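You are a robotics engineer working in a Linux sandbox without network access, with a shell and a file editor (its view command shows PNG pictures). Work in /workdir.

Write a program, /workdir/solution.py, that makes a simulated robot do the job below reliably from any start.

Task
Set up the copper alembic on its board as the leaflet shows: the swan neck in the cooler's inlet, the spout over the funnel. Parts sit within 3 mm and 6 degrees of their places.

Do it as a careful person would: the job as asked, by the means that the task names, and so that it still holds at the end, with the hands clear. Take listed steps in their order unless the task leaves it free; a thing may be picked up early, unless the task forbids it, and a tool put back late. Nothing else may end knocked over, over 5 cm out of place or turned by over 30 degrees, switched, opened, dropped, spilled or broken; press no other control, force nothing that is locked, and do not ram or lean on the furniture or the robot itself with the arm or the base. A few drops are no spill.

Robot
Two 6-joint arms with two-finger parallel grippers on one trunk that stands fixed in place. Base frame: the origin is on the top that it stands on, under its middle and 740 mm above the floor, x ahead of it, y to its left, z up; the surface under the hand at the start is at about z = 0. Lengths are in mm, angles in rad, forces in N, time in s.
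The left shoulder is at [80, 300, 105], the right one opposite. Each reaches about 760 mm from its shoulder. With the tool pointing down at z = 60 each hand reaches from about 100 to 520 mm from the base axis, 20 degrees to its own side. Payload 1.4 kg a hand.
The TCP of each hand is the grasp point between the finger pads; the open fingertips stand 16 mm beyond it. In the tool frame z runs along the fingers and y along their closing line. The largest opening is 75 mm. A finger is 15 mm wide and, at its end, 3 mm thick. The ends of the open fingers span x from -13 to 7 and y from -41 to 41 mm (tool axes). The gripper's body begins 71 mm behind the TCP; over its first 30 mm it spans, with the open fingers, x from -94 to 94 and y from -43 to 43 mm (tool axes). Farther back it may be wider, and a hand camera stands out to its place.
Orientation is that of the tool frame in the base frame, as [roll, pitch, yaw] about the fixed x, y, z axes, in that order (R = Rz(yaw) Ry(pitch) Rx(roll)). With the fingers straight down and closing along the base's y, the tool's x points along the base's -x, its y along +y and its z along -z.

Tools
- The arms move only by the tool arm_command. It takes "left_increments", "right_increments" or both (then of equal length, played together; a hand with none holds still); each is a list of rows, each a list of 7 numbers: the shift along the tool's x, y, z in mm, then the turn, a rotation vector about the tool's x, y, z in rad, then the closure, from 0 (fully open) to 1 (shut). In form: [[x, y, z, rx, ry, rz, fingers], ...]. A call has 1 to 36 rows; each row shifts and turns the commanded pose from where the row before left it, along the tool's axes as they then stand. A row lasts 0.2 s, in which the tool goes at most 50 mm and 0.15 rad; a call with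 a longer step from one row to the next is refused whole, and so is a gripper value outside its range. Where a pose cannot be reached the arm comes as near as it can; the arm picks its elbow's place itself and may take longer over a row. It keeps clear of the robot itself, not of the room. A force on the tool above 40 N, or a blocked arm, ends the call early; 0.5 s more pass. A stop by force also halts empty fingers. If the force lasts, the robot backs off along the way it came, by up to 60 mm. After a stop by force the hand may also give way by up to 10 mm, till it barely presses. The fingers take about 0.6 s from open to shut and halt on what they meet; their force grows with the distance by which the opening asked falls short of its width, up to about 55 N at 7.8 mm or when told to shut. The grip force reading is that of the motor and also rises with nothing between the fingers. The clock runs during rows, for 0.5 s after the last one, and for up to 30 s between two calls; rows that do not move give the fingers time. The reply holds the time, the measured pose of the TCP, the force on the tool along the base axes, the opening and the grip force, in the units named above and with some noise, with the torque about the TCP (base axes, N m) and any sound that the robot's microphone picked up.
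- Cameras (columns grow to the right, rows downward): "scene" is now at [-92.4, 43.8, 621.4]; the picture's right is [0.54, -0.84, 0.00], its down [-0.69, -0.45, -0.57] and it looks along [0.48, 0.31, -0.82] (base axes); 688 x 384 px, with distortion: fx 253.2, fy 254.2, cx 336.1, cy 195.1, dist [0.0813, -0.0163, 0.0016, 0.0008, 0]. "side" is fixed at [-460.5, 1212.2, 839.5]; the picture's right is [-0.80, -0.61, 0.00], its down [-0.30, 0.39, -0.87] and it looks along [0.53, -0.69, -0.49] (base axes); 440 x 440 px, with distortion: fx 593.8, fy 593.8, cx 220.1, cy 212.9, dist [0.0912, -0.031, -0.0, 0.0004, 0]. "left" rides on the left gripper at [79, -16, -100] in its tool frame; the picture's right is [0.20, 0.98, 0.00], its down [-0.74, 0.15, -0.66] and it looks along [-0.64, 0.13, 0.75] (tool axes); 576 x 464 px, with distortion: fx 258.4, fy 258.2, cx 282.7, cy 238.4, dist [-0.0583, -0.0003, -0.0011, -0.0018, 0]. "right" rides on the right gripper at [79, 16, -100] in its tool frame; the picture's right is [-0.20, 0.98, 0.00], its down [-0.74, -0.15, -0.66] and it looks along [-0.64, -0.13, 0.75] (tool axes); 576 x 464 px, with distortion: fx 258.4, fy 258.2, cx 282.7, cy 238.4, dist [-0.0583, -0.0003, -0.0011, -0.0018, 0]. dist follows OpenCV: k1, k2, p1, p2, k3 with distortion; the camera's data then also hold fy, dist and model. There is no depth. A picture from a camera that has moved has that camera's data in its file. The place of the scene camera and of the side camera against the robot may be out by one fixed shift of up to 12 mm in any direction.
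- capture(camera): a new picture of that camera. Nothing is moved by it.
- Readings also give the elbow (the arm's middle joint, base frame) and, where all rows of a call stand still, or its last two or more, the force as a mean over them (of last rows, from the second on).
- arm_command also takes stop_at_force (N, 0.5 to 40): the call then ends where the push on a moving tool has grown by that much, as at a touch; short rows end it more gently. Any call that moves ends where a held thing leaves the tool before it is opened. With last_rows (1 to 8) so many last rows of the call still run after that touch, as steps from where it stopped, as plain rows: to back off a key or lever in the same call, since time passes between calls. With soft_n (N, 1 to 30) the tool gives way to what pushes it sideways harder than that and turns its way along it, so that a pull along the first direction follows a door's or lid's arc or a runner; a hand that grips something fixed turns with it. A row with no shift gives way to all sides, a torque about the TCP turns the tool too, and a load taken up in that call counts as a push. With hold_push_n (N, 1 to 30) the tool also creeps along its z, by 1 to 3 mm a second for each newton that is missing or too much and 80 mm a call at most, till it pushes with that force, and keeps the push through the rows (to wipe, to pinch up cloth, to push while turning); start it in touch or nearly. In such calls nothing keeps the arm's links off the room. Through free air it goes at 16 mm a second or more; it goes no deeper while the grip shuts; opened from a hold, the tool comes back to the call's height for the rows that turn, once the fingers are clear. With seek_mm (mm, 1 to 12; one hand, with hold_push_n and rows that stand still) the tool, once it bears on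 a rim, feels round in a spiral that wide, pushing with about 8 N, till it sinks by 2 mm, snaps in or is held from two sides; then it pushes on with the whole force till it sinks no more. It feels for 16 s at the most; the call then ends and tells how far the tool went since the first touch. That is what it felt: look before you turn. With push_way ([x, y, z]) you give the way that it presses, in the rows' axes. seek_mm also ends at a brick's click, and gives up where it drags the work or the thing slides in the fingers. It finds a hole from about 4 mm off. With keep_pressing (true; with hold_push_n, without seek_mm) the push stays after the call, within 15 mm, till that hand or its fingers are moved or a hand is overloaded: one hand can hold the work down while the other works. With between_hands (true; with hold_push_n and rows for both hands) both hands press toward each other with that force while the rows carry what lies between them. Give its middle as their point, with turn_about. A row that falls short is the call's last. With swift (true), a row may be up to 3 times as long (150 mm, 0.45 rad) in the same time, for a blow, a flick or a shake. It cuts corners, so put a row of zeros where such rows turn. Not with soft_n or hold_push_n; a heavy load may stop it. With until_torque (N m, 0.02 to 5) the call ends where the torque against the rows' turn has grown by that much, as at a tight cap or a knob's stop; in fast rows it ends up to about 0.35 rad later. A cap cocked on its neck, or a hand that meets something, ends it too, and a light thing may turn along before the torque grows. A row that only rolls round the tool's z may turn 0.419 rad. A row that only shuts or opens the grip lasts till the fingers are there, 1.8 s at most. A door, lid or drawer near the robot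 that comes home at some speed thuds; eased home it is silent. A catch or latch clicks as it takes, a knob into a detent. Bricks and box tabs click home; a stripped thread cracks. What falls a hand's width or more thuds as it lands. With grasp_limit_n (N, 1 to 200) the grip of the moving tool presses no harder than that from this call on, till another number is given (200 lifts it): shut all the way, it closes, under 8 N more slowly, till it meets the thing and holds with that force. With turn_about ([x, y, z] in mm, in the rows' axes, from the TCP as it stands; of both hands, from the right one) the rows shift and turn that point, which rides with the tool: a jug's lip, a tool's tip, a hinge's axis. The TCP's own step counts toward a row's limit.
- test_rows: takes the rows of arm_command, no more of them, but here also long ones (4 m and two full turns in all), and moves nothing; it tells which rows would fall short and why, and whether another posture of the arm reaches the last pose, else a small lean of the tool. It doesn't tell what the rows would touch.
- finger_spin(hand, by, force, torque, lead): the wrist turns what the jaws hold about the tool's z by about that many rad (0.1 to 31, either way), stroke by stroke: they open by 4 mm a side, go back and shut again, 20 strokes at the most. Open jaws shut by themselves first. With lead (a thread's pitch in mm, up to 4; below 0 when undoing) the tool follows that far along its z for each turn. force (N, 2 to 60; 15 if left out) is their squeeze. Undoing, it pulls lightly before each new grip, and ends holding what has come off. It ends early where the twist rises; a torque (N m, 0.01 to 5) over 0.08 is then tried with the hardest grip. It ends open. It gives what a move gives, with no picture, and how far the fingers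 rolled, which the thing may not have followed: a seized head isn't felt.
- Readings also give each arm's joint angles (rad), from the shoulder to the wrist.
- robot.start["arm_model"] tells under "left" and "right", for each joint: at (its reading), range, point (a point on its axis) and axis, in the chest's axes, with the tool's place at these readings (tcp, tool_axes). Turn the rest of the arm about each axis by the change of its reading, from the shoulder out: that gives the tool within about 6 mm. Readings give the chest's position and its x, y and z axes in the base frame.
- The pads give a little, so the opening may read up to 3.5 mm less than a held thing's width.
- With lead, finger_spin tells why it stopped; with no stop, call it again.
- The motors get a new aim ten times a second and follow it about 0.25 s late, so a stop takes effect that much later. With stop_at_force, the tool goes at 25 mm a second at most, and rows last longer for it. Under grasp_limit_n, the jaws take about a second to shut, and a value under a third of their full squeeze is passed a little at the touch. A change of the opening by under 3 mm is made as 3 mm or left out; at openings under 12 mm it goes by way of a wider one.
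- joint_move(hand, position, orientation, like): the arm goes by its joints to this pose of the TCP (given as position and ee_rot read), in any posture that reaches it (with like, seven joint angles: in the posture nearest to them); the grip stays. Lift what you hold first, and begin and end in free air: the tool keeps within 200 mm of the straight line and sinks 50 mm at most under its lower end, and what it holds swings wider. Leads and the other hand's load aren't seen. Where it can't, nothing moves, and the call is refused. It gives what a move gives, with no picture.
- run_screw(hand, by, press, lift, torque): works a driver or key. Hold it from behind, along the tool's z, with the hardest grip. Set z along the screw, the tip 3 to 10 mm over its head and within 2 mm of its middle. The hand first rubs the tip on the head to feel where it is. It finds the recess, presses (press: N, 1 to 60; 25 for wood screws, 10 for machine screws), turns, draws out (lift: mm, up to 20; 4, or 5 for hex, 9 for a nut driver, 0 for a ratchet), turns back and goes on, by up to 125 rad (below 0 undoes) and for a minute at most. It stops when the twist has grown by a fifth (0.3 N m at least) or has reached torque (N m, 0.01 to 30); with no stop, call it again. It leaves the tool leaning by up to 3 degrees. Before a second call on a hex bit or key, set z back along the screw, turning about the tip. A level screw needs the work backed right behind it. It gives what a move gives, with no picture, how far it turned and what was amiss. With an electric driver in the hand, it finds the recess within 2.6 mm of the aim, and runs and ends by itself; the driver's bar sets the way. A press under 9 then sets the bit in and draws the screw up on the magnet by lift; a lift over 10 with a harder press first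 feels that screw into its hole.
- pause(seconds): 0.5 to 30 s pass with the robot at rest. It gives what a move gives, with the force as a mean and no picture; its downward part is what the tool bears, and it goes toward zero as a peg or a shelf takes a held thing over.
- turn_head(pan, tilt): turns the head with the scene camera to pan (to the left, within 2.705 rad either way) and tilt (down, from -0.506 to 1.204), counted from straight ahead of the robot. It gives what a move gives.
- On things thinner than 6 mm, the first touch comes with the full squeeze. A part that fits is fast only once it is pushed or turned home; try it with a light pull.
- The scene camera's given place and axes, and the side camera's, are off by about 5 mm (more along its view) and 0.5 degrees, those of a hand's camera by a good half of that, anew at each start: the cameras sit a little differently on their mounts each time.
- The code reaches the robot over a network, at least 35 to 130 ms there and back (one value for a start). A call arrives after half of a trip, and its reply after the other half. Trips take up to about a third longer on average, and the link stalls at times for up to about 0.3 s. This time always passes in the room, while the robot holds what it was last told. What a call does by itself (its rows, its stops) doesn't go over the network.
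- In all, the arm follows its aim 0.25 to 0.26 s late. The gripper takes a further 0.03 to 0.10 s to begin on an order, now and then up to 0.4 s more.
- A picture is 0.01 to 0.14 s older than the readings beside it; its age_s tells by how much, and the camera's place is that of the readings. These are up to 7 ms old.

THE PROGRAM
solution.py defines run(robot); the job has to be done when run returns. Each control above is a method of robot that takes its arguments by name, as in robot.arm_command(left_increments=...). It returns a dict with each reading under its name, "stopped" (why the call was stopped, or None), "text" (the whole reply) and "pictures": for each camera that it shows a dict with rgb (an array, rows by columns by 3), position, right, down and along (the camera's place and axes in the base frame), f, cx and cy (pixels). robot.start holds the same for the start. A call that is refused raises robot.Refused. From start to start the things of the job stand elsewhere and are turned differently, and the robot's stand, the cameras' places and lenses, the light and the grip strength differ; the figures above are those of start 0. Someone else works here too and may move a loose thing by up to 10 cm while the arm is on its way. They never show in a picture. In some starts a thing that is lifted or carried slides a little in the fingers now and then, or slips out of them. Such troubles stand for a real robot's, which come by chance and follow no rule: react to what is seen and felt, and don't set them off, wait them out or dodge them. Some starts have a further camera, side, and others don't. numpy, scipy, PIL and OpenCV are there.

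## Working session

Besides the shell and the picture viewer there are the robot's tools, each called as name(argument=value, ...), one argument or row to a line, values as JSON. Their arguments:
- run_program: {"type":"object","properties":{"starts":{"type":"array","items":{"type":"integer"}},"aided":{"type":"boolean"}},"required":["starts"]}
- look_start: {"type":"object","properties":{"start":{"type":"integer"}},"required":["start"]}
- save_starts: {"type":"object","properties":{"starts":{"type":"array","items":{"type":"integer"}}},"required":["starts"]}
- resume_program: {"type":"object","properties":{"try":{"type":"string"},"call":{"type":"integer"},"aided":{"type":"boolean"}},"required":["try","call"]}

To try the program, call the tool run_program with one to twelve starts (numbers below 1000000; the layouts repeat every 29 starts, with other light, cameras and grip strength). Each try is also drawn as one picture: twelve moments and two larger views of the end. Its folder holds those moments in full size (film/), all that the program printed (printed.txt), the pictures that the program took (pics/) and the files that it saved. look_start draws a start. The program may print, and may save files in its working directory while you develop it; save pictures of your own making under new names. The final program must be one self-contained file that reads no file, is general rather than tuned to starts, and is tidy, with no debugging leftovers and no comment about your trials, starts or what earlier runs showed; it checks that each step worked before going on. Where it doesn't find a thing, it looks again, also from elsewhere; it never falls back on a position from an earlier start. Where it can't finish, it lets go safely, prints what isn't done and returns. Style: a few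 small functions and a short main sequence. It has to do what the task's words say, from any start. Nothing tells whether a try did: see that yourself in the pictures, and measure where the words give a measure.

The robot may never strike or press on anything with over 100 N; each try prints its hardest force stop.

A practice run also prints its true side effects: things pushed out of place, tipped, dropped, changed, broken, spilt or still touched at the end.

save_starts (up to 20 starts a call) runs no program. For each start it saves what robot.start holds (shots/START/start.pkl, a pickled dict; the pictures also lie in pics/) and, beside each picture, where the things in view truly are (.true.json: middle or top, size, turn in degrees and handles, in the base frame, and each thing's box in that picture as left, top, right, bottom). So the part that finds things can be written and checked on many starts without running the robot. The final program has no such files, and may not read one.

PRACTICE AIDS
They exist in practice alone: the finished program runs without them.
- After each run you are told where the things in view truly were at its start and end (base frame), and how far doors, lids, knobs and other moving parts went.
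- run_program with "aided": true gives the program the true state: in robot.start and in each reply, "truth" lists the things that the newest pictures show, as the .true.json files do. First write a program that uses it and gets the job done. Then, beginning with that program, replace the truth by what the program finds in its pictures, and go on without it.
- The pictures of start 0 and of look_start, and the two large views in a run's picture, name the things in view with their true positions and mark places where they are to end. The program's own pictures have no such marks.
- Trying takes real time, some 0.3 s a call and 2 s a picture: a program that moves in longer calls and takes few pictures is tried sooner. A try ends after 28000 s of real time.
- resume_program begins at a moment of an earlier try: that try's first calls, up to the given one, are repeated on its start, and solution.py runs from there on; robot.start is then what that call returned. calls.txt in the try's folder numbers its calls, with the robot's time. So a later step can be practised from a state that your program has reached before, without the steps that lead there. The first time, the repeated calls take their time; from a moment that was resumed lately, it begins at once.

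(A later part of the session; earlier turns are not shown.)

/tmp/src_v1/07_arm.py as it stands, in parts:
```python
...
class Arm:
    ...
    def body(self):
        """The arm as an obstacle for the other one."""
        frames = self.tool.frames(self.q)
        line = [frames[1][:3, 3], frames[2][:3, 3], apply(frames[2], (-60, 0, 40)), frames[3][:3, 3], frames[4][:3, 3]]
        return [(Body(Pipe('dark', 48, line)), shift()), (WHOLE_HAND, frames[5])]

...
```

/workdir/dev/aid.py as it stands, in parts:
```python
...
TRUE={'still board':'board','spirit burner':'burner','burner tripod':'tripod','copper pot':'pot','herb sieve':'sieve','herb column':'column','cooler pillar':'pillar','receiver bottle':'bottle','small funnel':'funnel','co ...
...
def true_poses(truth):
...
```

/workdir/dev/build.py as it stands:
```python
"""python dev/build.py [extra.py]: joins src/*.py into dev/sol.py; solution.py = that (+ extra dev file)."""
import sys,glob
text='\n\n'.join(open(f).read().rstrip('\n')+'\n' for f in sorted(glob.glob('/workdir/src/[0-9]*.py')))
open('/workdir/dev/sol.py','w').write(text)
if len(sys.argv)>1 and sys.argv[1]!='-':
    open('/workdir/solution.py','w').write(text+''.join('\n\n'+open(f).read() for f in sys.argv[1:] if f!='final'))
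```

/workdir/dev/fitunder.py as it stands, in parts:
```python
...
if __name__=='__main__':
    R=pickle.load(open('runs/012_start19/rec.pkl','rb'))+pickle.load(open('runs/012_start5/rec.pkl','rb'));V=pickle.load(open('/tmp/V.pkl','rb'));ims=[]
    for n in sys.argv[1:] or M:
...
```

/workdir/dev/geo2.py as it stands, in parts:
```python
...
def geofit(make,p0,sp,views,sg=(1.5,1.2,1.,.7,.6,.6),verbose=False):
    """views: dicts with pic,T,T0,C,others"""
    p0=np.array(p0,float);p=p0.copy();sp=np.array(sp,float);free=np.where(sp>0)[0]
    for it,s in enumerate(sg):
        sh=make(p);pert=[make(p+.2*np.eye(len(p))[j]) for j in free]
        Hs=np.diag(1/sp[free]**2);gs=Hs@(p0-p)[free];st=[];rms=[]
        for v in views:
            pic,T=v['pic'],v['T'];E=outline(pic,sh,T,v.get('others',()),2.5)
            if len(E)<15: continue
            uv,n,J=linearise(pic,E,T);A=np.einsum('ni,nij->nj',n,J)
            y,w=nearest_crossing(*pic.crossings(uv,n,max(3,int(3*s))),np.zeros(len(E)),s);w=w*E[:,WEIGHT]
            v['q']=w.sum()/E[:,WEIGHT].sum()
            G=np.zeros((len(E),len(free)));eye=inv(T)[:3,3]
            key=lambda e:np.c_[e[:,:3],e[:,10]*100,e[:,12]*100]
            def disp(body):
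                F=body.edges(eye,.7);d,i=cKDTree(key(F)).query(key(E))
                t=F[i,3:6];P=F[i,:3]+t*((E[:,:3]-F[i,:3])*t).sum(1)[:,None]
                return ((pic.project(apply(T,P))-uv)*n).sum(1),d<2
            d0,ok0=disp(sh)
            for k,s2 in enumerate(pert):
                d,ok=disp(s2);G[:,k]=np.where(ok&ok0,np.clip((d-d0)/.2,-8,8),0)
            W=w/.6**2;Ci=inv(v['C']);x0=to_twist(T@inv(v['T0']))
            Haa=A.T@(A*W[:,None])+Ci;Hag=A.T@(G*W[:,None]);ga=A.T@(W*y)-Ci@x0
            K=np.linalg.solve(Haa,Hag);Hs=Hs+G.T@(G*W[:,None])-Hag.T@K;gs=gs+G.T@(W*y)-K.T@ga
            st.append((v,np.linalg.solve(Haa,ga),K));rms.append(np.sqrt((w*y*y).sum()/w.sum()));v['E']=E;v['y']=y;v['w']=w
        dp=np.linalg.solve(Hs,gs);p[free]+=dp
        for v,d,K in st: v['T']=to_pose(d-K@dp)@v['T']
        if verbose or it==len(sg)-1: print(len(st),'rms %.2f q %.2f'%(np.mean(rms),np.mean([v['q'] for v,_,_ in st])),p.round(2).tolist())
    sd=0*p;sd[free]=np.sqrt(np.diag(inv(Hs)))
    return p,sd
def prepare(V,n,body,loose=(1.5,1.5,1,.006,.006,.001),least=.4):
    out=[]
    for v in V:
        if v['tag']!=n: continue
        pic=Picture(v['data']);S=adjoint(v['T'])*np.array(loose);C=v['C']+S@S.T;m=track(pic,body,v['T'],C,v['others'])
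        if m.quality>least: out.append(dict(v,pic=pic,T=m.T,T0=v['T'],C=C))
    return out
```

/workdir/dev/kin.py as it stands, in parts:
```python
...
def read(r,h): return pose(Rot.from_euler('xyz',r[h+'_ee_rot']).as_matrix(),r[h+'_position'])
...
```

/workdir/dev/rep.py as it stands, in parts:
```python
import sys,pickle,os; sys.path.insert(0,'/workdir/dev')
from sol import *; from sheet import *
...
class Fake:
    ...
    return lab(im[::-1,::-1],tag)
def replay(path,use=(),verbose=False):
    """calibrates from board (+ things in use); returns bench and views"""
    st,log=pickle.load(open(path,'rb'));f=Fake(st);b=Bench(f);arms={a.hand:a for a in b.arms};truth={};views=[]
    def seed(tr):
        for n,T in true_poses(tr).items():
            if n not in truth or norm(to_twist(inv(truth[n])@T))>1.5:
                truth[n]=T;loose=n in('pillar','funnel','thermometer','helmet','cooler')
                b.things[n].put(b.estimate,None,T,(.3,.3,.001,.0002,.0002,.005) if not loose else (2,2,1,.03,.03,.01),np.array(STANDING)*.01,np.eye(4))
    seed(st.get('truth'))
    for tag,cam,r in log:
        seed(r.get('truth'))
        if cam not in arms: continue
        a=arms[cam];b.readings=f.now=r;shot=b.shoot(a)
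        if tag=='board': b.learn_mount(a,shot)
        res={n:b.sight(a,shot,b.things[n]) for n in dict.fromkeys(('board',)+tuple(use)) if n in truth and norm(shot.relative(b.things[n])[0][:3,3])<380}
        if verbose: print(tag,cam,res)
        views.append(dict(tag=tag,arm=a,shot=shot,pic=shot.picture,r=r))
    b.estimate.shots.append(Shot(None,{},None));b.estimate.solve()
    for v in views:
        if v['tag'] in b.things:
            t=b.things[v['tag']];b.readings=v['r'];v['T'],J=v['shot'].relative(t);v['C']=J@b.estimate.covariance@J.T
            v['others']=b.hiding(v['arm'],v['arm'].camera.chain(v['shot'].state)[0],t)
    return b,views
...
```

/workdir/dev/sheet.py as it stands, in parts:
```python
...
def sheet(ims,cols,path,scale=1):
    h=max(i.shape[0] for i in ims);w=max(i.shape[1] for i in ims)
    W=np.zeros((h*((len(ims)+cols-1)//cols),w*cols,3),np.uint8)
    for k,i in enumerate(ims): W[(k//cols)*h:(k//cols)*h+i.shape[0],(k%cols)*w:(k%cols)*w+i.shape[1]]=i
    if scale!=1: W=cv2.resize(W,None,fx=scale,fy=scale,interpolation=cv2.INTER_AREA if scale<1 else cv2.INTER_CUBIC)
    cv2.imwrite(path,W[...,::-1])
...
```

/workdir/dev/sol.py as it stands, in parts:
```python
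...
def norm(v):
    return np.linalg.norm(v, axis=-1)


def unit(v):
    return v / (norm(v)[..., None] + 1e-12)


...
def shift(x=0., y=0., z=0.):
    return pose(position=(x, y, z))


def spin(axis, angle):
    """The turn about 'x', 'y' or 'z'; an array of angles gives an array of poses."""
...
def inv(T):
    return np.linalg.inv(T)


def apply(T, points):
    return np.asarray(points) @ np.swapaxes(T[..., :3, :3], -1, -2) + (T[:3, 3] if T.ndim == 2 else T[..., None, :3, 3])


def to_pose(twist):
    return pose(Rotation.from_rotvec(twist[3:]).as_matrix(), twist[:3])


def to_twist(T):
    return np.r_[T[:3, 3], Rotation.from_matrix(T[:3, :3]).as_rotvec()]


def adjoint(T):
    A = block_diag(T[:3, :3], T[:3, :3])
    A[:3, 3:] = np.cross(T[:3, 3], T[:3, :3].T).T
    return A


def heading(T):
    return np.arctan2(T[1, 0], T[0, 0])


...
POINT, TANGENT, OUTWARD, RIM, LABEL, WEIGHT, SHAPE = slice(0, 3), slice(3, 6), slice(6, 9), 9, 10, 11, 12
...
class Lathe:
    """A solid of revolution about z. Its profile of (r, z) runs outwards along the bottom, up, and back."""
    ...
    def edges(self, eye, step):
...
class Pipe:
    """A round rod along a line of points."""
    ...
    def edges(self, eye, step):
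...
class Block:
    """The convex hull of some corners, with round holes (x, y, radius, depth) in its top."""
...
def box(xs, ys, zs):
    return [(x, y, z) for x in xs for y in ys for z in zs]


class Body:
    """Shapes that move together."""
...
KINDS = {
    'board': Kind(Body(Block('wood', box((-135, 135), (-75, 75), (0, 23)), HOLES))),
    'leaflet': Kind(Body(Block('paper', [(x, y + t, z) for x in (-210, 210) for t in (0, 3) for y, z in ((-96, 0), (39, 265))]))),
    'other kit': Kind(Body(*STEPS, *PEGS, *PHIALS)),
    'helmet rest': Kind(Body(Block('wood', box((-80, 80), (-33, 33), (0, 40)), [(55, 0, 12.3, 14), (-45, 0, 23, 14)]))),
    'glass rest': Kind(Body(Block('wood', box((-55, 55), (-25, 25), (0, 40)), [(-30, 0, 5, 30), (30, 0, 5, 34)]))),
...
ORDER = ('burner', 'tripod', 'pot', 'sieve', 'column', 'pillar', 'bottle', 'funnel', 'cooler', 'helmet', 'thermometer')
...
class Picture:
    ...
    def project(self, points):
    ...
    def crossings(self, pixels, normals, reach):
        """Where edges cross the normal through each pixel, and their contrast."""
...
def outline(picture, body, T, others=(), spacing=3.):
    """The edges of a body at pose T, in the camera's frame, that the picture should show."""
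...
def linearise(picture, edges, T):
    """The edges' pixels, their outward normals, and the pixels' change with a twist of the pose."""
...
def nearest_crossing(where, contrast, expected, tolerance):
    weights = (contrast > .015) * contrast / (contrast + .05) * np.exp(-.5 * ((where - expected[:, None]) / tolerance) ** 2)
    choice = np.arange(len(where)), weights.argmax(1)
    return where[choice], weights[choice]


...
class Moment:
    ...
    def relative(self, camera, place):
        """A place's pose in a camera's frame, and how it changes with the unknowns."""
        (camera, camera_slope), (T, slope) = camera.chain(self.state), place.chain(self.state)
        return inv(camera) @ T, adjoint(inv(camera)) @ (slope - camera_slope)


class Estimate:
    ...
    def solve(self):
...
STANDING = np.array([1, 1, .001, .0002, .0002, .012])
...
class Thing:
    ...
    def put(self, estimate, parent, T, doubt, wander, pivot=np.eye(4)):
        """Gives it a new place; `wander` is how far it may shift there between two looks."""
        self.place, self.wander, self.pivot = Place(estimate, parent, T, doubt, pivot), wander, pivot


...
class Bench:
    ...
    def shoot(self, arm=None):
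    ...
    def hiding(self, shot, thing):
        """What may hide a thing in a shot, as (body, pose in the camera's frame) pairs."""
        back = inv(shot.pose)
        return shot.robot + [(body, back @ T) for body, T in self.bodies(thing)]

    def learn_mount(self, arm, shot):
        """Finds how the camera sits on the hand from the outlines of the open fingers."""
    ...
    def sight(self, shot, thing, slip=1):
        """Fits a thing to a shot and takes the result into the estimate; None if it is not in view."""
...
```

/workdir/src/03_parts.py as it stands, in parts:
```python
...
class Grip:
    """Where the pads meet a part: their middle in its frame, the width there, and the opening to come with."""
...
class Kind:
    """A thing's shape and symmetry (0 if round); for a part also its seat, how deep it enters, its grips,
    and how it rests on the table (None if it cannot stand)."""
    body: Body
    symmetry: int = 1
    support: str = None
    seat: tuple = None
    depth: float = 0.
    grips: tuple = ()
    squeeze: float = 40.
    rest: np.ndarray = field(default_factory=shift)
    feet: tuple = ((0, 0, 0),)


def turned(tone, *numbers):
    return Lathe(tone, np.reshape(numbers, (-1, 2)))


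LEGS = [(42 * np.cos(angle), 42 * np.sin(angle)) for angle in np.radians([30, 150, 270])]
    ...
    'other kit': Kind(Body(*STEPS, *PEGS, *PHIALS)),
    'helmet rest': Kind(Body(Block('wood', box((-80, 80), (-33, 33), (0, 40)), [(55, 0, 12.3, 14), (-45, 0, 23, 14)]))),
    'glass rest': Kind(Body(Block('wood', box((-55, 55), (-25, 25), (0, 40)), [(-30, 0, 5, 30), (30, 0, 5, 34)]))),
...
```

View /tmp/a.png

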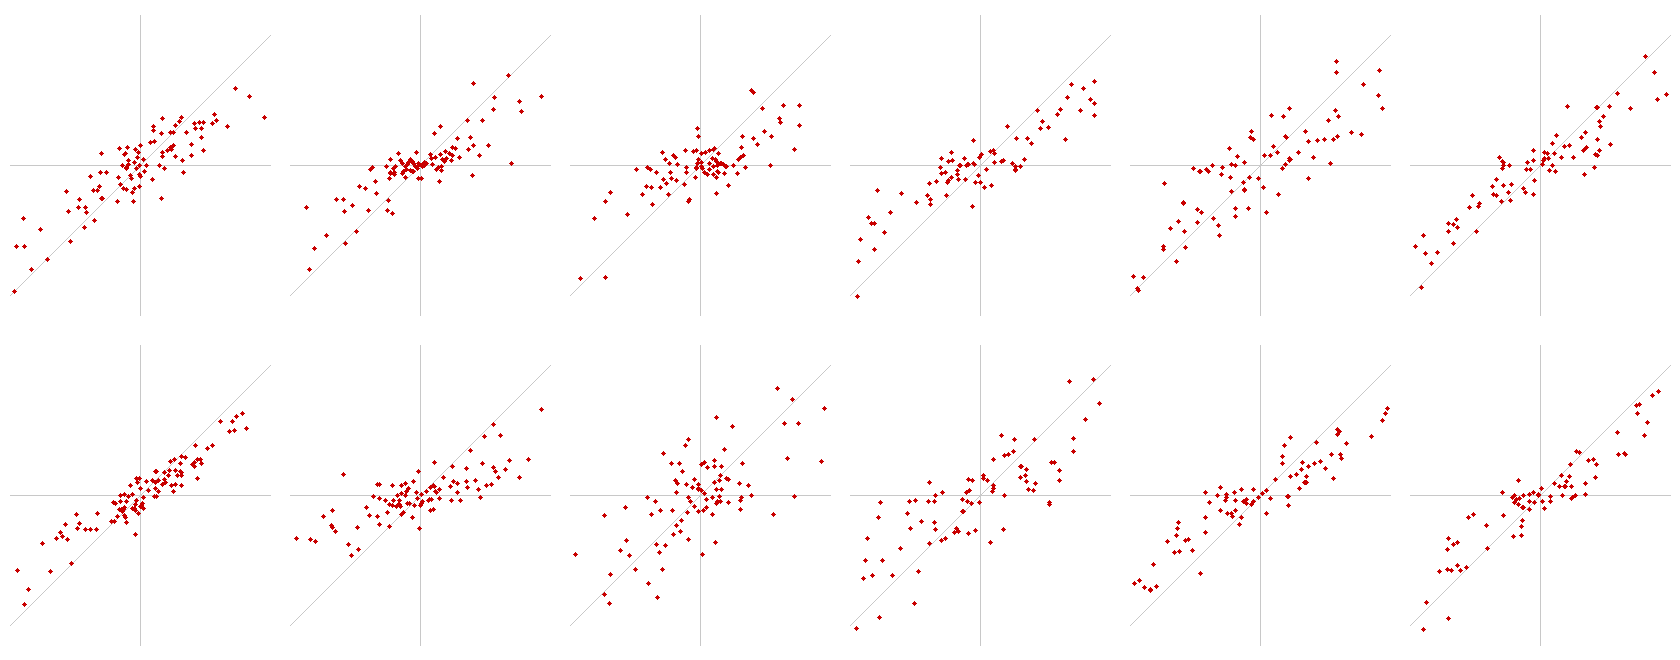

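```bash
cd /workdir; export OMP_NUM_THREADS=1 OPENBLAS_NUM_THREADS=1
python - <<'E'
s=open('dev/rep.py').read()
s=s[:s.index('def replay(')]+'''SEATZ=dict(burner=15,tripod=11,pot=83,sieve=159,column=166,pillar=9,bottle=15,funnel=55,cooler=113,helmet=214,thermometer=248)
def replay(path):
    """calibrates on the board and the seated parts; returns the views with their poses"""
    st,log=pickle.load(open(path,'rb'));f=Fake(st);b=Bench(f);arms={a.hand:a for a in b.arms};truth=true_poses(st['truth']);views=[];seated=[];B=b.things['board']
    for i,(tag,cam,r) in enumerate(log):
        truth.update(true_poses(r.get('truth')))
        if cam not in arms: continue
        if not B.place: B.put(b.estimate,None,truth['board'],STANDING,STANDING*.01)
        n=tag.split()[-1];a=arms[cam];b.readings=f.now=r;b.moment=None
        now=[m for m in ORDER[:ORDER.index(n)]] if n in ORDER else []
        if n in ORDER and tag.startswith('put') and r['left_grip_force']<3 and r['right_grip_force']<3 and abs(truth[n][2,3]-SEATZ[n])<1: now.append(n)
        for m in now:
            if m not in seated:
                seated.append(m);L=inv(truth['board'])@truth[m];L[2,3]=SEATZ[m];b.things[m].put(b.estimate,B,L,np.array([1,1,.01,1e-4,1e-4,.02]),STANDING*.01)
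        if not tag.startswith(('put','board')): continue
        shot=b.shoot(a)
        if n in ORDER and n not in now: shot.robot.append((KINDS[n].body,inv(shot.pose)@truth[n]))
        if tag=='board': b.learn_mount(a,shot)
        seen=[m for m in ['board']+now if b.sight(shot,b.things[m])]
        if len(seen)>1: views.append(dict(i=i,tag=tag,data=r['pictures'][cam],T=shot.moment.relative(a.camera,B)[0],others={m:b.hiding(shot,b.things[m]) for m in seen}))
    return views,{m:b.things[m].place.local() for m in seated}
def elev(v): 
    e=inv(v['T'])[:3,3]-KINDS[v['tag']].body.middle; return np.degrees(np.arcsin(unit(e)[2]))
'''
open('dev/rep.py','w').write(s)
E
cat > /tmp/mk.py <<'E'
import sys; sys.path.insert(0,'/workdir/dev')
from rep import *
views,local=replay(f'runs/015_start{sys.argv[1]}/log.pkl')
known={id(k.body):n for n,k in KINDS.items()}
for v in views: v['others']={m:[(known.get(id(x),x),T) for x,T in o] for m,o in v['others'].items()}
print(len(views),{m:T[:2,3].round(1).tolist() for m,T in local.items()})
pickle.dump((views,local),open(f'/tmp/S{sys.argv[1]}.pkl','wb'))
E
(python /tmp/mk.py 19; python /tmp/mk.py 5) & time python /tmp/mk.py 0; wait; ls -la /tmp/S*.pkl
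```

```text
70 {'burner': [-69.4, 19.7], 'tripod': [-69.6, 20.5], 'pot': [-69.4, 20.7], 'sieve': [-70.6, 20.1], 'column': [-69.8, 20.6], 'pillar': [74.7, 20.3], 'bottle': [72.9, -35.8], 'funnel': [75.1, -37.0], 'cooler': [74.2, 20.4], 'helmet': [-70.3, 20.5], 'thermometer': [-70.9, 20.8]}
120 {'burner': [-69.1, 19.8], 'tripod': [-70.3, 19.2], 'pot': [-70.0, 18.2], 'sieve': [-70.2, 17.4], 'column': [-69.7, 18.7], 'pillar': [75.4, 19.9], 'bottle': [75.7, -36.2], 'funnel': [75.8, -35.4], 'cooler': [75.9, 20.7], 'helmet': [-69.5, 17.4], 'thermometer': [-69.2, 16.4]}
95 {'burner': [-68.9, 19.8], 'tripod': [-71.1, 20.6], 'pot': [-69.5, 20.3], 'sieve': [-70.2, 21.1], 'column': [-70.1, 21.2], 'pillar': [75.2, 19.9], 'bottle': [74.4, -37.7], 'funnel': [74.1, -37.3], 'cooler': [75.0, 19.2], 'helmet': [-69.7, 22.0], 'thermometer': [-69.2, 22.0]}
-rw-r--r-- 1 agent agent 57202305 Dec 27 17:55 /tmp/S0.pkl
-rw-r--r-- 1 agent agent 97792511 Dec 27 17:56 /tmp/S19.pkl
-rw-r--r-- 1 agent agent 77447016 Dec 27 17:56 /tmp/S5.pkl
real	0m33.504s
user	0m32.921s
sys	0m0.339s
```

```bash
cd /workdir; export OMP_NUM_THREADS=1 OPENBLAS_NUM_THREADS=1; cat >> dev/rep.py <<'E'
def wcrop(pic,body,T,others,size=400,tag='',gamma=.8):
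    u=pic.project(apply(T,body.skin));lo,hi=u.min(0),u.max(0);c=(lo+hi)/2;r=(hi-lo).max()/2*1.12+4;k=size/(2*r);off=c-r
    im=cv2.warpAffine(pic.rgb,np.array([[k,0,(.5-off[0])*k-.5],[0,k,(.5-off[1])*k-.5]]),(size,size),flags=cv2.INTER_CUBIC);im=(255*(im/255)**gamma).astype('u1')
    E=outline(pic,body,T,others,max(1,6/k))
    if len(E):
        uv,n,J=linearise(pic,E,T);y,w=nearest_crossing(*pic.crossings(uv,n,3),np.zeros(len(E)),.6)
        for p,ww in zip(uv,w): cv2.circle(im,tuple(((p-off+.5)*k-.5).round().astype(int)),1,(0,255,0) if ww>.4 else (255,255,0) if ww>.15 else (255,0,255),-1)
    return lab(im[::-1,::-1],tag)
def bodies(o): return [(KINDS[x].body if isinstance(x,str) else x,T) for x,T in o]
E
cat > /tmp/v.py <<'E'
import sys; sys.path.insert(0,'/workdir/dev')
from rep import *
S=[pickle.load(open(f'/tmp/S{s}.pkl','rb')) for s in (5,19)];ims=[]
for n in sys.argv[1:]:
    for views,local in S:
        vs=[v for v in views if n in v['others'] and v['tag']=='put '+n] or [v for v in views if n in v['others']]
        vs=vs[-1:]+[v for v in views if n in v['others'] and v['tag']!='put '+n][1:2]
        for v in (vs*2)[:2]: ims.append(wcrop(Picture(v['data']),KINDS[n].body,v['T']@local[n],bodies(v['others'][n]),400,n))
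sheet(ims,4,'/tmp/a.png')
E
python /tmp/v.py pot column helmet
```

```text
(no output)
```

View /tmp/a.png

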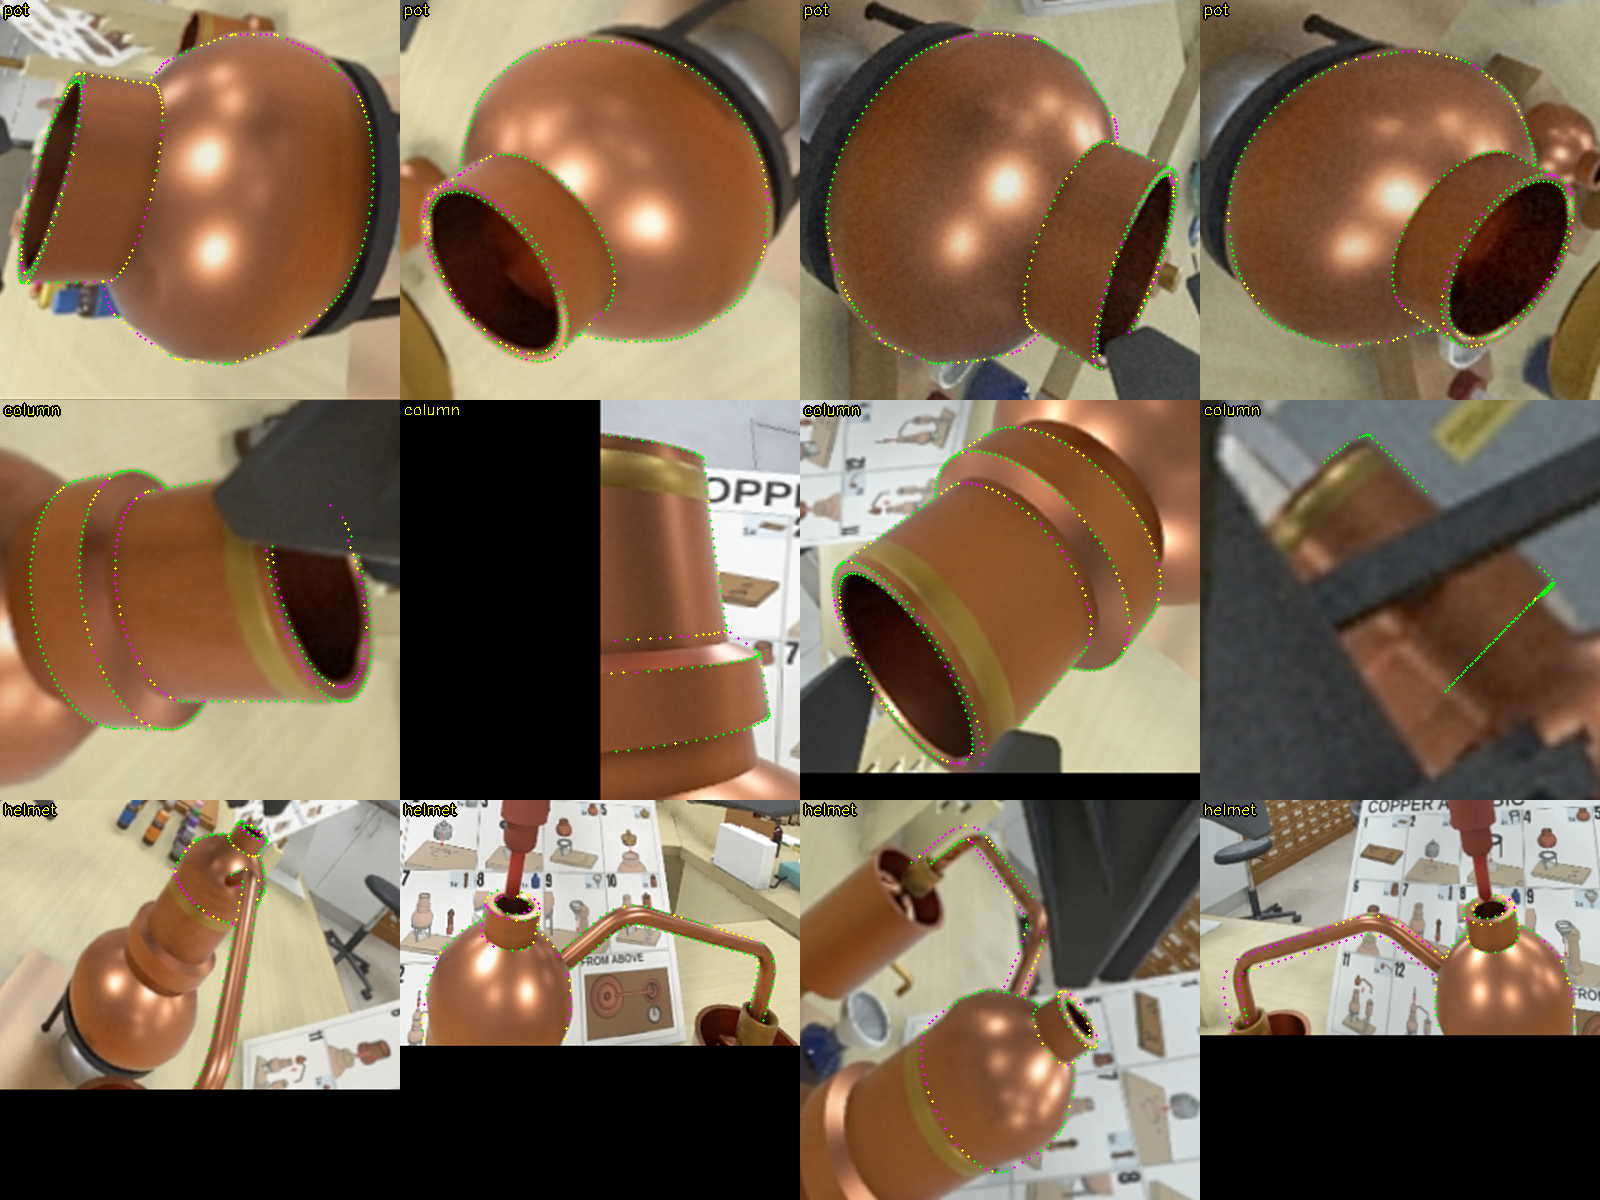

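```bash
cd /workdir; export OMP_NUM_THREADS=1 OPENBLAS_NUM_THREADS=1; cat > dev/ba.py <<'E'
"""joint refit of the shapes on assembled views (known heights), table views and in-hand views"""
from rep import *
from scipy.spatial import cKDTree
import copy
def L(*n): return ('L',np.reshape(n,(-1,2)).astype(float))
def P(r,line): return ('P',np.r_[np.array(line,float),[[r,0,0]]])
SPEC={n:[('L',s.profile.copy()) if isinstance(s,Lathe) else P(s.radius,s.line) for s in KINDS[n].body.shapes] for n in ORDER}
SPEC['pot']=[L(0,0,28,0,31.2,3.2,31.2,8.2,40.8,8.2,44,14,48.1,24,49.6,30,50.1,36,49.5,42,47.9,48,45.4,53,42.1,58,36.4,66,27.5,71,27.5,92.3,25.2,92.3,25.2,10,0,10)]
h=SPEC['helmet'];h[0][1][5:-2,1]+=1.6;h[1][1][:-2,2]+=1.6;h[1][1][-2,2]=-13
SPEC['column']=[L(23,40,23,12,29,12,29,0,32.3,0,32.3,16,25.9,22,25.9,62,23,62,23,40)]
if os.path.exists('/tmp/spec.pkl'): SPEC=pickle.load(open('/tmp/spec.pkl','rb'))
def make(spec): return Body(*[Lathe('',a) if k=='L' else Pipe('',a[-1,0],a[:-1]) for k,a in spec])
def params(n):
    out=[]
    for i,(k,a) in enumerate(SPEC[n]):
        if k=='L':
            for c in (0,1):
                groups=[[0]]
                for j in range(1,len(a)): groups[-1].append(j) if a[j,c]==a[j-1,c] else groups.append([j])
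                if len(groups)>1 and (a[0]==a[-1]).all(): groups[0]+=groups.pop()
                for g in groups:
                    if a[g[0],c]==0: continue
                    if c==1 and len(g)==1 and 0<g[0]<len(a)-1 and unit(a[g[0]]-a[g[0]-1])@unit(a[g[0]+1]-a[g[0]])>.93: continue
                    out.append([(i,j,c) for j in g])
        elif n=='tripod':
            if i==1: out.append([(m,len(a)-1,0) for m in (1,2,3)])
        else:
            out.append([(i,len(a)-1,0)]);ax=0 if n=='helmet' else 1
            out+=[[(i,j,2)] for j in range(len(a)-3)]+[[(i,len(a)-2,ax),(i,len(a)-3,ax)],[(i,len(a)-4,ax)]]
    return out
def moved(n,dp):
    s=copy.deepcopy(SPEC[n])
    for g,d in zip(PAR[n],dp):
        for i,j,c in g: s[i][1][j,c]+=d
    return s
PAR={n:params(n) for n in ORDER};OFF=dict(zip(ORDER,np.cumsum([0]+[len(PAR[n]) for n in ORDER])));NP=sum(map(len,PAR.values()))
views=[];locs=[]
for r,s in enumerate((19,0,5)):
    vs,local=pickle.load(open(f'/tmp/S{s}.pkl','rb'));locs.append(local);last=None
    for v in vs:
        key=(v['tag'],);
        if any(u['run']==r and u['tag']==v['tag'] and norm(to_twist(inv(u['T'])@v['T'])*(1,1,1,200,200,200))<25 for u in views): continue
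        views.append(dict(v,run=r,pic=Picture(v['data']),T0=v['T'],Ci=inv(adjoint(v['T'])@np.diag([2,2,2,.005,.005,.005])**2@adjoint(v['T']).T)))
    del vs
from geo2 import prepare
R=pickle.load(open('runs/012_start19/rec.pkl','rb'))+pickle.load(open('runs/012_start5/rec.pkl','rb'));V=pickle.load(open('/tmp/V.pkl','rb'))
for n in ORDER:
    body=make(SPEC[n]);y=.03 if n in('cooler','tripod','helmet') else .001
    for v in prepare(R,n,body,(2,2,2,.02,.02,y),.3)+prepare([v for v in V if v['tag']==n][::2],n,body,(1.5,1.5,1,.01 if n=='helmet' else .004,.004,y)):
        views.append(dict(run=None,pic=v['pic'],T=v['T'],T0=v['T0'],Ci=inv(v['C']),others={n:v['others']}))
del V,R
print(len(views),NP,flush=True)
N=NP+3*11*6;x=np.zeros(N);sd=np.r_[np.full(NP,.25),np.tile([1,1,.02,.005,.005,.03],33)]
for it,s in enumerate((1.5,1.2,.9,.7,.6,.6)):
    B={n:make(moved(n,x[OFF[n]:])) for n in ORDER};pert={n:[make(moved(n,x[OFF[n]:OFF[n]+len(PAR[n])]+.2*e)) for e in np.eye(len(PAR[n]))] for n in ORDER};B['board']=KINDS['board'].body
    H=np.diag(sd**-2);g=-H@x;st=[];Q={}
    for v in views:
        pic=v['pic'];Haa=v['Ci'].copy();ga=-v['Ci']@to_twist(v['T']@inv(v['T0']));Hag=np.zeros((6,N))
        for n,o in v['others'].items():
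            k=NP+(v['run']*11+ORDER.index(n))*6 if v['run'] is not None and n!='board' else None
            T=v['T'] if k is None else v['T']@locs[v['run']][n]@to_pose(x[k:k+6])
            E=outline(pic,B[n],T,bodies(o),3)
            if len(E)<15: continue
            uv,nn,J=linearise(pic,E,T);A=np.einsum('ni,nij->nj',nn,J);y,w=nearest_crossing(*pic.crossings(uv,nn,max(3,int(3*s))),np.zeros(len(E)),s);w=w*E[:,WEIGHT]
            Q.setdefault(n,[]).append(w.sum()/E[:,WEIGHT].sum());G=np.zeros((len(E),N));eye=inv(T)[:3,3]
            if k: G[:,k:k+6]=A@adjoint(T)
            key=lambda e:np.c_[e[:,:3],e[:,10]*100,e[:,12]*100]
            def disp(body):
                F=body.edges(eye,1.5);d,i=cKDTree(key(F)).query(key(E));t=F[i,3:6];Pt=F[i,:3]+t*((E[:,:3]-F[i,:3])*t).sum(1)[:,None]
                return ((pic.project(apply(T,Pt))-uv)*nn).sum(1),d<2.5
            if n!='board':
                d0,ok0=disp(B[n])
                for j,b2 in enumerate(pert[n]):
                    d,ok=disp(b2);G[:,OFF[n]+j]=np.where(ok&ok0,np.clip((d-d0)/.2,-8,8),0)
            W=w/.6**2;Haa+=A.T@(A*W[:,None]);Hag+=A.T@(G*W[:,None]);ga+=A.T@(W*y);a=np.flatnonzero(G.any(0));H[np.ix_(a,a)]+=G[:,a].T@(G[:,a]*W[:,None]);g+=G.T@(W*y)
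        K=np.linalg.solve(Haa,Hag);H-=Hag.T@K;g-=K.T@ga;st.append((v,np.linalg.solve(Haa,ga),K))
    dx=np.linalg.solve(H,g);x+=dx
    for v,d,K in st: v['T']=to_pose(d-K@dx)@v['T']
    print(it,{n:round(float(np.mean(q)),2) for n,q in Q.items()},flush=True)
out={n:moved(n,x[OFF[n]:]) for n in ORDER};pickle.dump(out,open('/tmp/spec2.pkl','wb'))
for n in ORDER:
    print(n,[', '.join('%g'%round(z,1) for z in a.ravel()) for k,a in out[n]][:2 if n=='tripod' else 9])
    print('    ',[(locs[r][n]@to_pose(x[NP+(r*11+ORDER.index(n))*6:][:6]))[:3,3].round(1).tolist() for r in range(3)])
E
rm -f /tmp/spec.pkl; time python dev/ba.py
```

```text
219 154
0 {'board': 0.67, 'burner': 0.65, 'tripod': 0.78, 'pot': 0.69, 'sieve': 0.68, 'pillar': 0.72, 'bottle': 0.7, 'column': 0.69, 'funnel': 0.69, 'cooler': 0.72, 'helmet': 0.68, 'thermometer': 0.76}
1 {'board': 0.66, 'burner': 0.66, 'tripod': 0.78, 'pot': 0.72, 'sieve': 0.67, 'pillar': 0.72, 'bottle': 0.69, 'column': 0.68, 'funnel': 0.68, 'cooler': 0.7, 'helmet': 0.67, 'thermometer': 0.75}
2 {'board': 0.64, 'burner': 0.63, 'tripod': 0.76, 'pot': 0.7, 'sieve': 0.64, 'pillar': 0.69, 'bottle': 0.64, 'column': 0.65, 'funnel': 0.65, 'cooler': 0.66, 'helmet': 0.63, 'thermometer': 0.72}
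3 {'board': 0.62, 'burner': 0.6, 'tripod': 0.73, 'pot': 0.67, 'sieve': 0.61, 'pillar': 0.66, 'bottle': 0.6, 'column': 0.61, 'funnel': 0.61, 'cooler': 0.61, 'helmet': 0.6, 'thermometer': 0.69}
4 {'board': 0.6, 'burner': 0.58, 'tripod': 0.71, 'pot': 0.64, 'sieve': 0.59, 'pillar': 0.64, 'bottle': 0.57, 'column': 0.59, 'funnel': 0.58, 'cooler': 0.58, 'helmet': 0.58, 'thermometer': 0.66}
5 {'board': 0.6, 'burner': 0.58, 'tripod': 0.71, 'pot': 0.64, 'sieve': 0.59, 'pillar': 0.64, 'bottle': 0.57, 'column': 0.59, 'funnel': 0.58, 'cooler': 0.58, 'helmet': 0.58, 'thermometer': 0.66}
burner ['0, 0, 23.7, 0, 24.9, 0.4, 24.9, 26.1, 21.4, 31.6, 18.3, 33.6, 8.9, 36.3, 8.9, 42.2, 3.1, 44.7, 3.1, 50.5, 1.9, 52.2, 0, 52.2']
     [[-69.1, 19.4, 15.0], [-69.7, 19.7, 15.0], [-69.3, 20.3, 15.0]]
tripod ['33.2, 76, 33.2, 72.2, 46.8, 72.2, 46.8, 80, 33.2, 80, 33.2, 76', '36.4, 21, 2, 36.4, 21, 72, 3.3, 0, 0']
     [[-70.3, 19.2, 11.0], [-69.4, 20.5, 11.0], [-70.9, 20.6, 11.0]]
pot ['0, 0, 27.9, 0, 31.4, 3.1, 31.4, 8.1, 41.8, 8.1, 45.5, 14, 49.1, 24, 50.4, 30, 50.2, 36, 49, 42, 47.8, 48, 44.7, 53, 41.7, 58, 36.1, 64.6, 27.8, 70.2, 27.8, 91.8, 25.5, 91.8, 25.5, 9.9, 0, 9.9']
     [[-70.4, 17.6, 83.0], [-69.7, 20.0, 83.0], [-70.1, 20.9, 83.0]]
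sieve ['0, 0, 20.8, 0, 23.6, 3, 23.6, 16, 27.5, 16, 27.5, 19.1, 2.9, 19.1, 2.9, 29.9, 6.8, 29.9, 6.8, 41.1, 5.4, 42, 0, 42']
     [[-69.9, 17.7, 159.0], [-70.5, 19.8, 159.0], [-70.6, 21.1, 159.0]]
column ['23.2, 40, 23.2, 11.3, 29, 11.3, 29, 0, 32.4, 0, 32.4, 16, 25.9, 21.9, 25.9, 62.2, 23.2, 62.2, 23.2, 40']
     [[-70.2, 18.1, 166.0], [-70.1, 20.2, 166.0], [-70.4, 21.4, 166.0]]
pillar ['0, 0, 10.3, 0, 11.7, 1.5, 11.7, 15.3, 15.8, 15.3, 15.8, 22.6, 10.9, 33.4, 12.8, 58, 11, 83.7, 16, 92.1, 16, 104, 0, 104', '0, 104, 7.9, 104, 7.9, 114.5, 6.4, 116.1, 0, 116.1']
     [[75.4, 20.0, 9.0], [74.7, 20.7, 9.0], [75.4, 19.8, 9.0]]
bottle ['0, 0, 19.8, 0, 19.8, 37.2, 8.9, 49.3, 8.9, 59.7, 6.1, 59.7, 6.1, 30.1, 0, 30.1']
     [[75.8, -36.0, 15.0], [73.8, -36.4, 15.0], [74.7, -37.8, 15.0]]
funnel ['0, 0, 2.3, 0, 4.1, 1.6, 4.1, 20.8, 9, 20.8, 9, 23.7, 19.2, 36.7, 19.2, 44.2, 17.2, 44.2, 17.2, 37.1, 2, 23.5, 0, 23.5']
     [[75.9, -35.4, 55.0], [75.4, -37.1, 55.0], [74.0, -37.0, 55.0]]
cooler ['0, 0, 29.4, 0, 29.4, 80.2, 26.4, 80.2, 26.4, 14.2, 0, 14.2', '0, 82.4, 9, 82.4, 9, 100.4, 7, 100.4, 7, 84.9, 0, 84.9', '0, -28, 23, 0, -53.4, 18.6, 0, -57.3, 13.6, 0, -57.3, 6, 2.6, 0, 0']
     [[75.8, 20.0, 113.0], [75.6, 19.9, 113.0], [76.1, 19.9, 113.0]]
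helmet ['0, 0, 20.1, 0, 22, 2.2, 22, 14.7, 28.1, 14.7, 28.1, 30.3, 26.5, 38.6, 21.1, 45.6, 15.3, 51.6, 10.4, 54.3, 10.4, 66.1, 6.8, 66.1, 6.8, 10, 0, 10', '20, 0, 35.5, 41, 0, 54.6, 49, 0, 59.9, 58, 0, 60.2, 131, 0, 38.8, 139, 0, 34.7, 143.9, 0, 27, 145.4, 0, 21.6, 145.4, 0, -13, 3.8, 0, 0']
     [[-69.3, 17.4, 214.0], [-70.8, 20.4, 214.0], [-69.9, 22.0, 214.0]]
thermometer ['0, 45.9, 3.7, 45.9, 3.7, 96.9, 2.1, 100.2, 0, 100.2', '0, 0, 1.6, 0, 2.9, 1, 2.9, 19.9, 4.9, 19.9, 6.2, 21.3, 6.2, 32, 8.9, 32, 8.9, 46, 0, 46']
     [[-68.1, 14.4, 248.0], [-71.9, 20.1, 248.0], [-69.2, 22.0, 248.0]]
real	2m20.162s
user	2m18.213s
sys	0m2.556s
```

```bash
cd /workdir; export OMP_NUM_THREADS=1 OPENBLAS_NUM_THREADS=1; python - <<'E'
s=open('src/03_parts.py').read()
i,j=s.index("    'helmet rest'"),s.index("ORDER =")
s=s[:i]+"""    'helmet rest': Kind(Body(Block('wood', box((-80, 80), (-33, 33), (0, 40)))), 2),
    'glass rest': Kind(Body(Block('wood', box((-55, 55), (-25, 25), (0, 40)))), 2),
    'burner': Kind(
        Body(turned('silver', 0, 0, 24.9, 0, 24.9, 26.1, 21.4, 31.6, 18.3, 33.6, 8.9, 36.3, 8.9, 42.2, 3.1, 44.7, 3.1, 50.5, 1.9, 52.2, 0, 52.2)),
        0, 'board', (-70, 20, 15), 8, (Grip(0, 28, 50, 70), Grip(0, 28, 50, 61, .5), Grip(0, 52, 18, 32, .25))),
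    'tripod': Kind(
        Body(turned('dark', 33.2, 76, 33.2, 72.2, 46.8, 72.2, 46.8, 80, 33.2, 80, 33.2, 76),
             *[Pipe('dark', 3.3, [(x, y, 2), (x, y, 72)]) for x, y in LEGS]),
        3, 'board', (-70, 20, 11), 12, (Grip(39, 80, 16, 42), Grip(-39, 80, 16, 42)), feet=[(x, y, 0) for x, y in LEGS]),
    'pot': Kind(
        Body(turned('copper', 0, 0, 28, 0, 31.4, 3.1, 31.4, 8.1, 41.8, 8.1, 45.5, 14, 49.1, 24, 50.4, 30, 50.2, 36, 49.2, 42, 47.7, 48,
                    44.8, 53, 41.6, 58, 36.1, 64.6, 27.8, 70.2, 27.8, 91.8, 25.5, 91.8, 25.5, 10, 0, 10)),
        0, 'tripod', (0, 0, 72), 8, (Grip(0, 90, 55),)),
    'sieve': Kind(
        Body(turned('brass', 0, 0, 20.8, 0, 23.6, 3, 23.6, 16, 27.5, 16, 27.5, 19, 2.9, 19, 2.9, 30, 6.8, 30, 6.8, 41, 5.4, 42, 0, 42)),
        0, 'pot', (0, 0, 76), 16, (Grip(0, 39.5, 14, 44),)),
    'column': Kind(
        Body(turned('copper', 23.2, 40, 23.2, 12, 29, 12, 29, 0, 32.4, 0, 32.4, 16, 25.9, 22, 25.9, 62.2, 23.2, 62.2, 23.2, 40)),
        0, 'pot', (0, 0, 83), 12, (Grip(0, 50, 52),)),
    'pillar': Kind(
        Body(turned('wood', 0, 0, 10.3, 0, 11.7, 1.5, 11.7, 14.5, 15.8, 14.5, 15.8, 22.6, 10.9, 33.4, 12.8, 58, 11, 83.7, 16, 92, 16, 104, 0, 104),
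             turned('brass', 0, 103.5, 7.9, 103.5, 7.9, 114.5, 6.4, 116, 0, 116)),
        0, 'board', (75, 20, 9), 14, (Grip(0, 102, 32, 62),), home=('helmet rest', (55, 0, 26))),
    'bottle': Kind(
        Body(turned('blue', 0, 0, 19.8, 0, 19.8, 37.2, 8.9, 49.3, 8.9, 59.7, 6.1, 59.7, 6.1, 30, 0, 30)),
        0, 'board', (75, -37, 15), 8, (Grip(0, 32, 40, 68),)),
    'funnel': Kind(
        Body(turned('white', 0, 0, 2.3, 0, 4.1, 1.6, 4.1, 20.5, 9, 20.5, 9, 23.7, 19.2, 36.7, 19.2, 44.2, 17.2, 44.2, 17.2, 37, 2, 23.5, 0, 23.5)),
        0, 'bottle', (0, 0, 40), 20, (Grip(0, 44, 38, 64),), 20, None, home=('glass rest', (30, 0, 20))),
    'cooler': Kind(
        Body(turned('copper', 0, 0, 29.4, 0, 29.4, 80.2, 26.4, 80.2, 26.4, 14, 0, 14),
             turned('brass', 0, 82.4, 9, 82.4, 9, 100.3, 7, 100.3, 7, 85, 0, 85),
             Pipe('brass', 2.6, [(0, -28, 23), (0, -53.4, 18.6), (0, -57.3, 13.6), (0, -57.3, 6)])),
        1, 'pillar', (0, 0, 104), 12, (Grip(0, 64, 58),)),
    'helmet': Kind(
        Body(turned('copper', 0, 0, 20, 0, 22, 2.2, 22, 14.5, 28.1, 14.5, 28.1, 30.3, 26.5, 38.6, 21.1, 45.6, 15.3, 51.6, 10.4, 54.3,
                    10.4, 66, 6.8, 66, 6.8, 10, 0, 10),
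             Pipe('copper', 3.8, [(20, 0, 35.5), (41, 0, 54.6), (49, 0, 59.9), (58, 0, 60.2), (131, 0, 38.8), (139, 0, 34.7),
                                  (143.9, 0, 27), (145.3, 0, 21.6), (145.3, 0, -11)])),
        1, 'column', (0, 0, 48), 14, (Grip(0, 33, 57), Grip(0, 70, 21, 44)), rest=shift(z=2.2) @ spin('y', -.1),
        feet=[(0, 0, 0), (145, 0, -13)], home=('helmet rest', (-45, 0, 26))),
    'thermometer': Kind(
        Body(turned('white', 0, 45, 3.7, 45, 3.7, 97, 2, 100, 0, 100),
             turned('red', 0, 0, 1.6, 0, 2.9, 1, 2.9, 20, 4.9, 20, 6.2, 21.3, 6.2, 32, 8.9, 32, 8.9, 46, 0, 46)),
        0, 'helmet', (0, 0, 34), 32, (Grip(0, 51, 18, 44), Grip(0, 68, 7.4, 40)), 15, None, home=('glass rest', (30, 0, 8))),
}
"""+s[j:]
s=s.replace("    feet: tuple = ((0, 0, 0),)\n","    feet: tuple = ((0, 0, 0),)\n    home: tuple = None\n")
open('src/03_parts.py','w').write(s)
E
python dev/build.py; cat > /tmp/h.py <<'E'
import sys; sys.path.insert(0,'/workdir/dev')
from rep import *
tr=pickle.load(open('truth.pkl','rb'))
for s in range(29):
    P=true_poses([d[s] for d in tr.values() if s in d]);o=[]
    if 'helmet rest' in P:
        for n in('helmet','pillar'): L=inv(P['helmet rest'])@P[n];o+=[n,L[:3,3].round(),round(np.degrees(heading(L))),tr[[k for k,v in TRUE.items() if v==n][0]][s]['tilt']]
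    if 'glass rest' in P:
        for n in('funnel','thermometer'): o+=[(inv(P['glass rest'])@P[n])[:3,3].round()]
    print(s,*o)
E
python /tmp/h.py
```

```text
0 helmet [-44.   0.  26.] 25 0 pillar [55.  0. 26.] 0 0 [-30.   1.  20.] [30.  0.  8.]
1 helmet [-79. 140.  -3.] 101 6 pillar [55. -0. 26.] 0 0 [-30.   0.  20.] [30.  1.  8.]
2
3 helmet [-21. 125.  -3.] 29 6 pillar [55. -0. 26.] 0 0 [-30.  -0.  20.] [30. -1.  8.]
4
5 helmet [ 147. -112.   -3.] -4 6 pillar [54. -0. 26.] 0 0
6
7 helmet [-45.   1.  26.] 25 0 pillar [55. -0. 26.] 0 0 [-30.   0.  20.] [30. -0.  8.]
8
9 helmet [147. -39.  -3.] -10 6 pillar [55.  0. 26.] 0 0 [-30.  -0.  20.] [30.  0.  8.]
10
11
12
13 helmet [173.  70.  -3.] 8 6 pillar [55. -1. 26.] 0 0 [-30.   0.  20.] [30. -0.  8.]
14 helmet [-30.  58.  15.] 80 4 pillar [54.  1. 26.] 5 1
15
16
17 helmet [ 50. 136.  -3.] 1 6 pillar [55. -1. 26.] 0 0
18 helmet [ 11. 132.  -3.] 115 6 pillar [55.  1. 26.] 0 0 [-30.   1.  20.] [29.  0.  8.]
19 helmet [-45.   0.  26.] 25 0 pillar [55.  1. 26.] 0 0 [-30.   0.  20.] [30. -0.  8.]
20 helmet [160. -95.  -3.] 35 6 pillar [55. -0. 26.] 0 0 [-30.  -0.  20.] [30. -1.  8.]
21
22 helmet [101.  77.  -3.] -3 6 pillar [54.  0. 26.] 0 0 [-30.   1.  20.] [30.  0.  8.]
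23 helmet [137.  44.  -3.] 80 6 pillar [55. -0. 26.] 0 0 [-30.   0.  20.] [30.  1.  8.]
24
25
26 helmet [ 32. 128.  -3.] 87 6 pillar [55.  0. 26.] 0 0 [-29.   0.  20.] [31.  1.  8.]
27 helmet [-13. 151.  -3.] 13 6 pillar [55.  0. 26.] 0 0 [-30.  -1.  20.] [29. -0.  8.]
28 helmet [-279. -213.   -3.] 166 6 pillar [55. -0. 26.] 0 0
```

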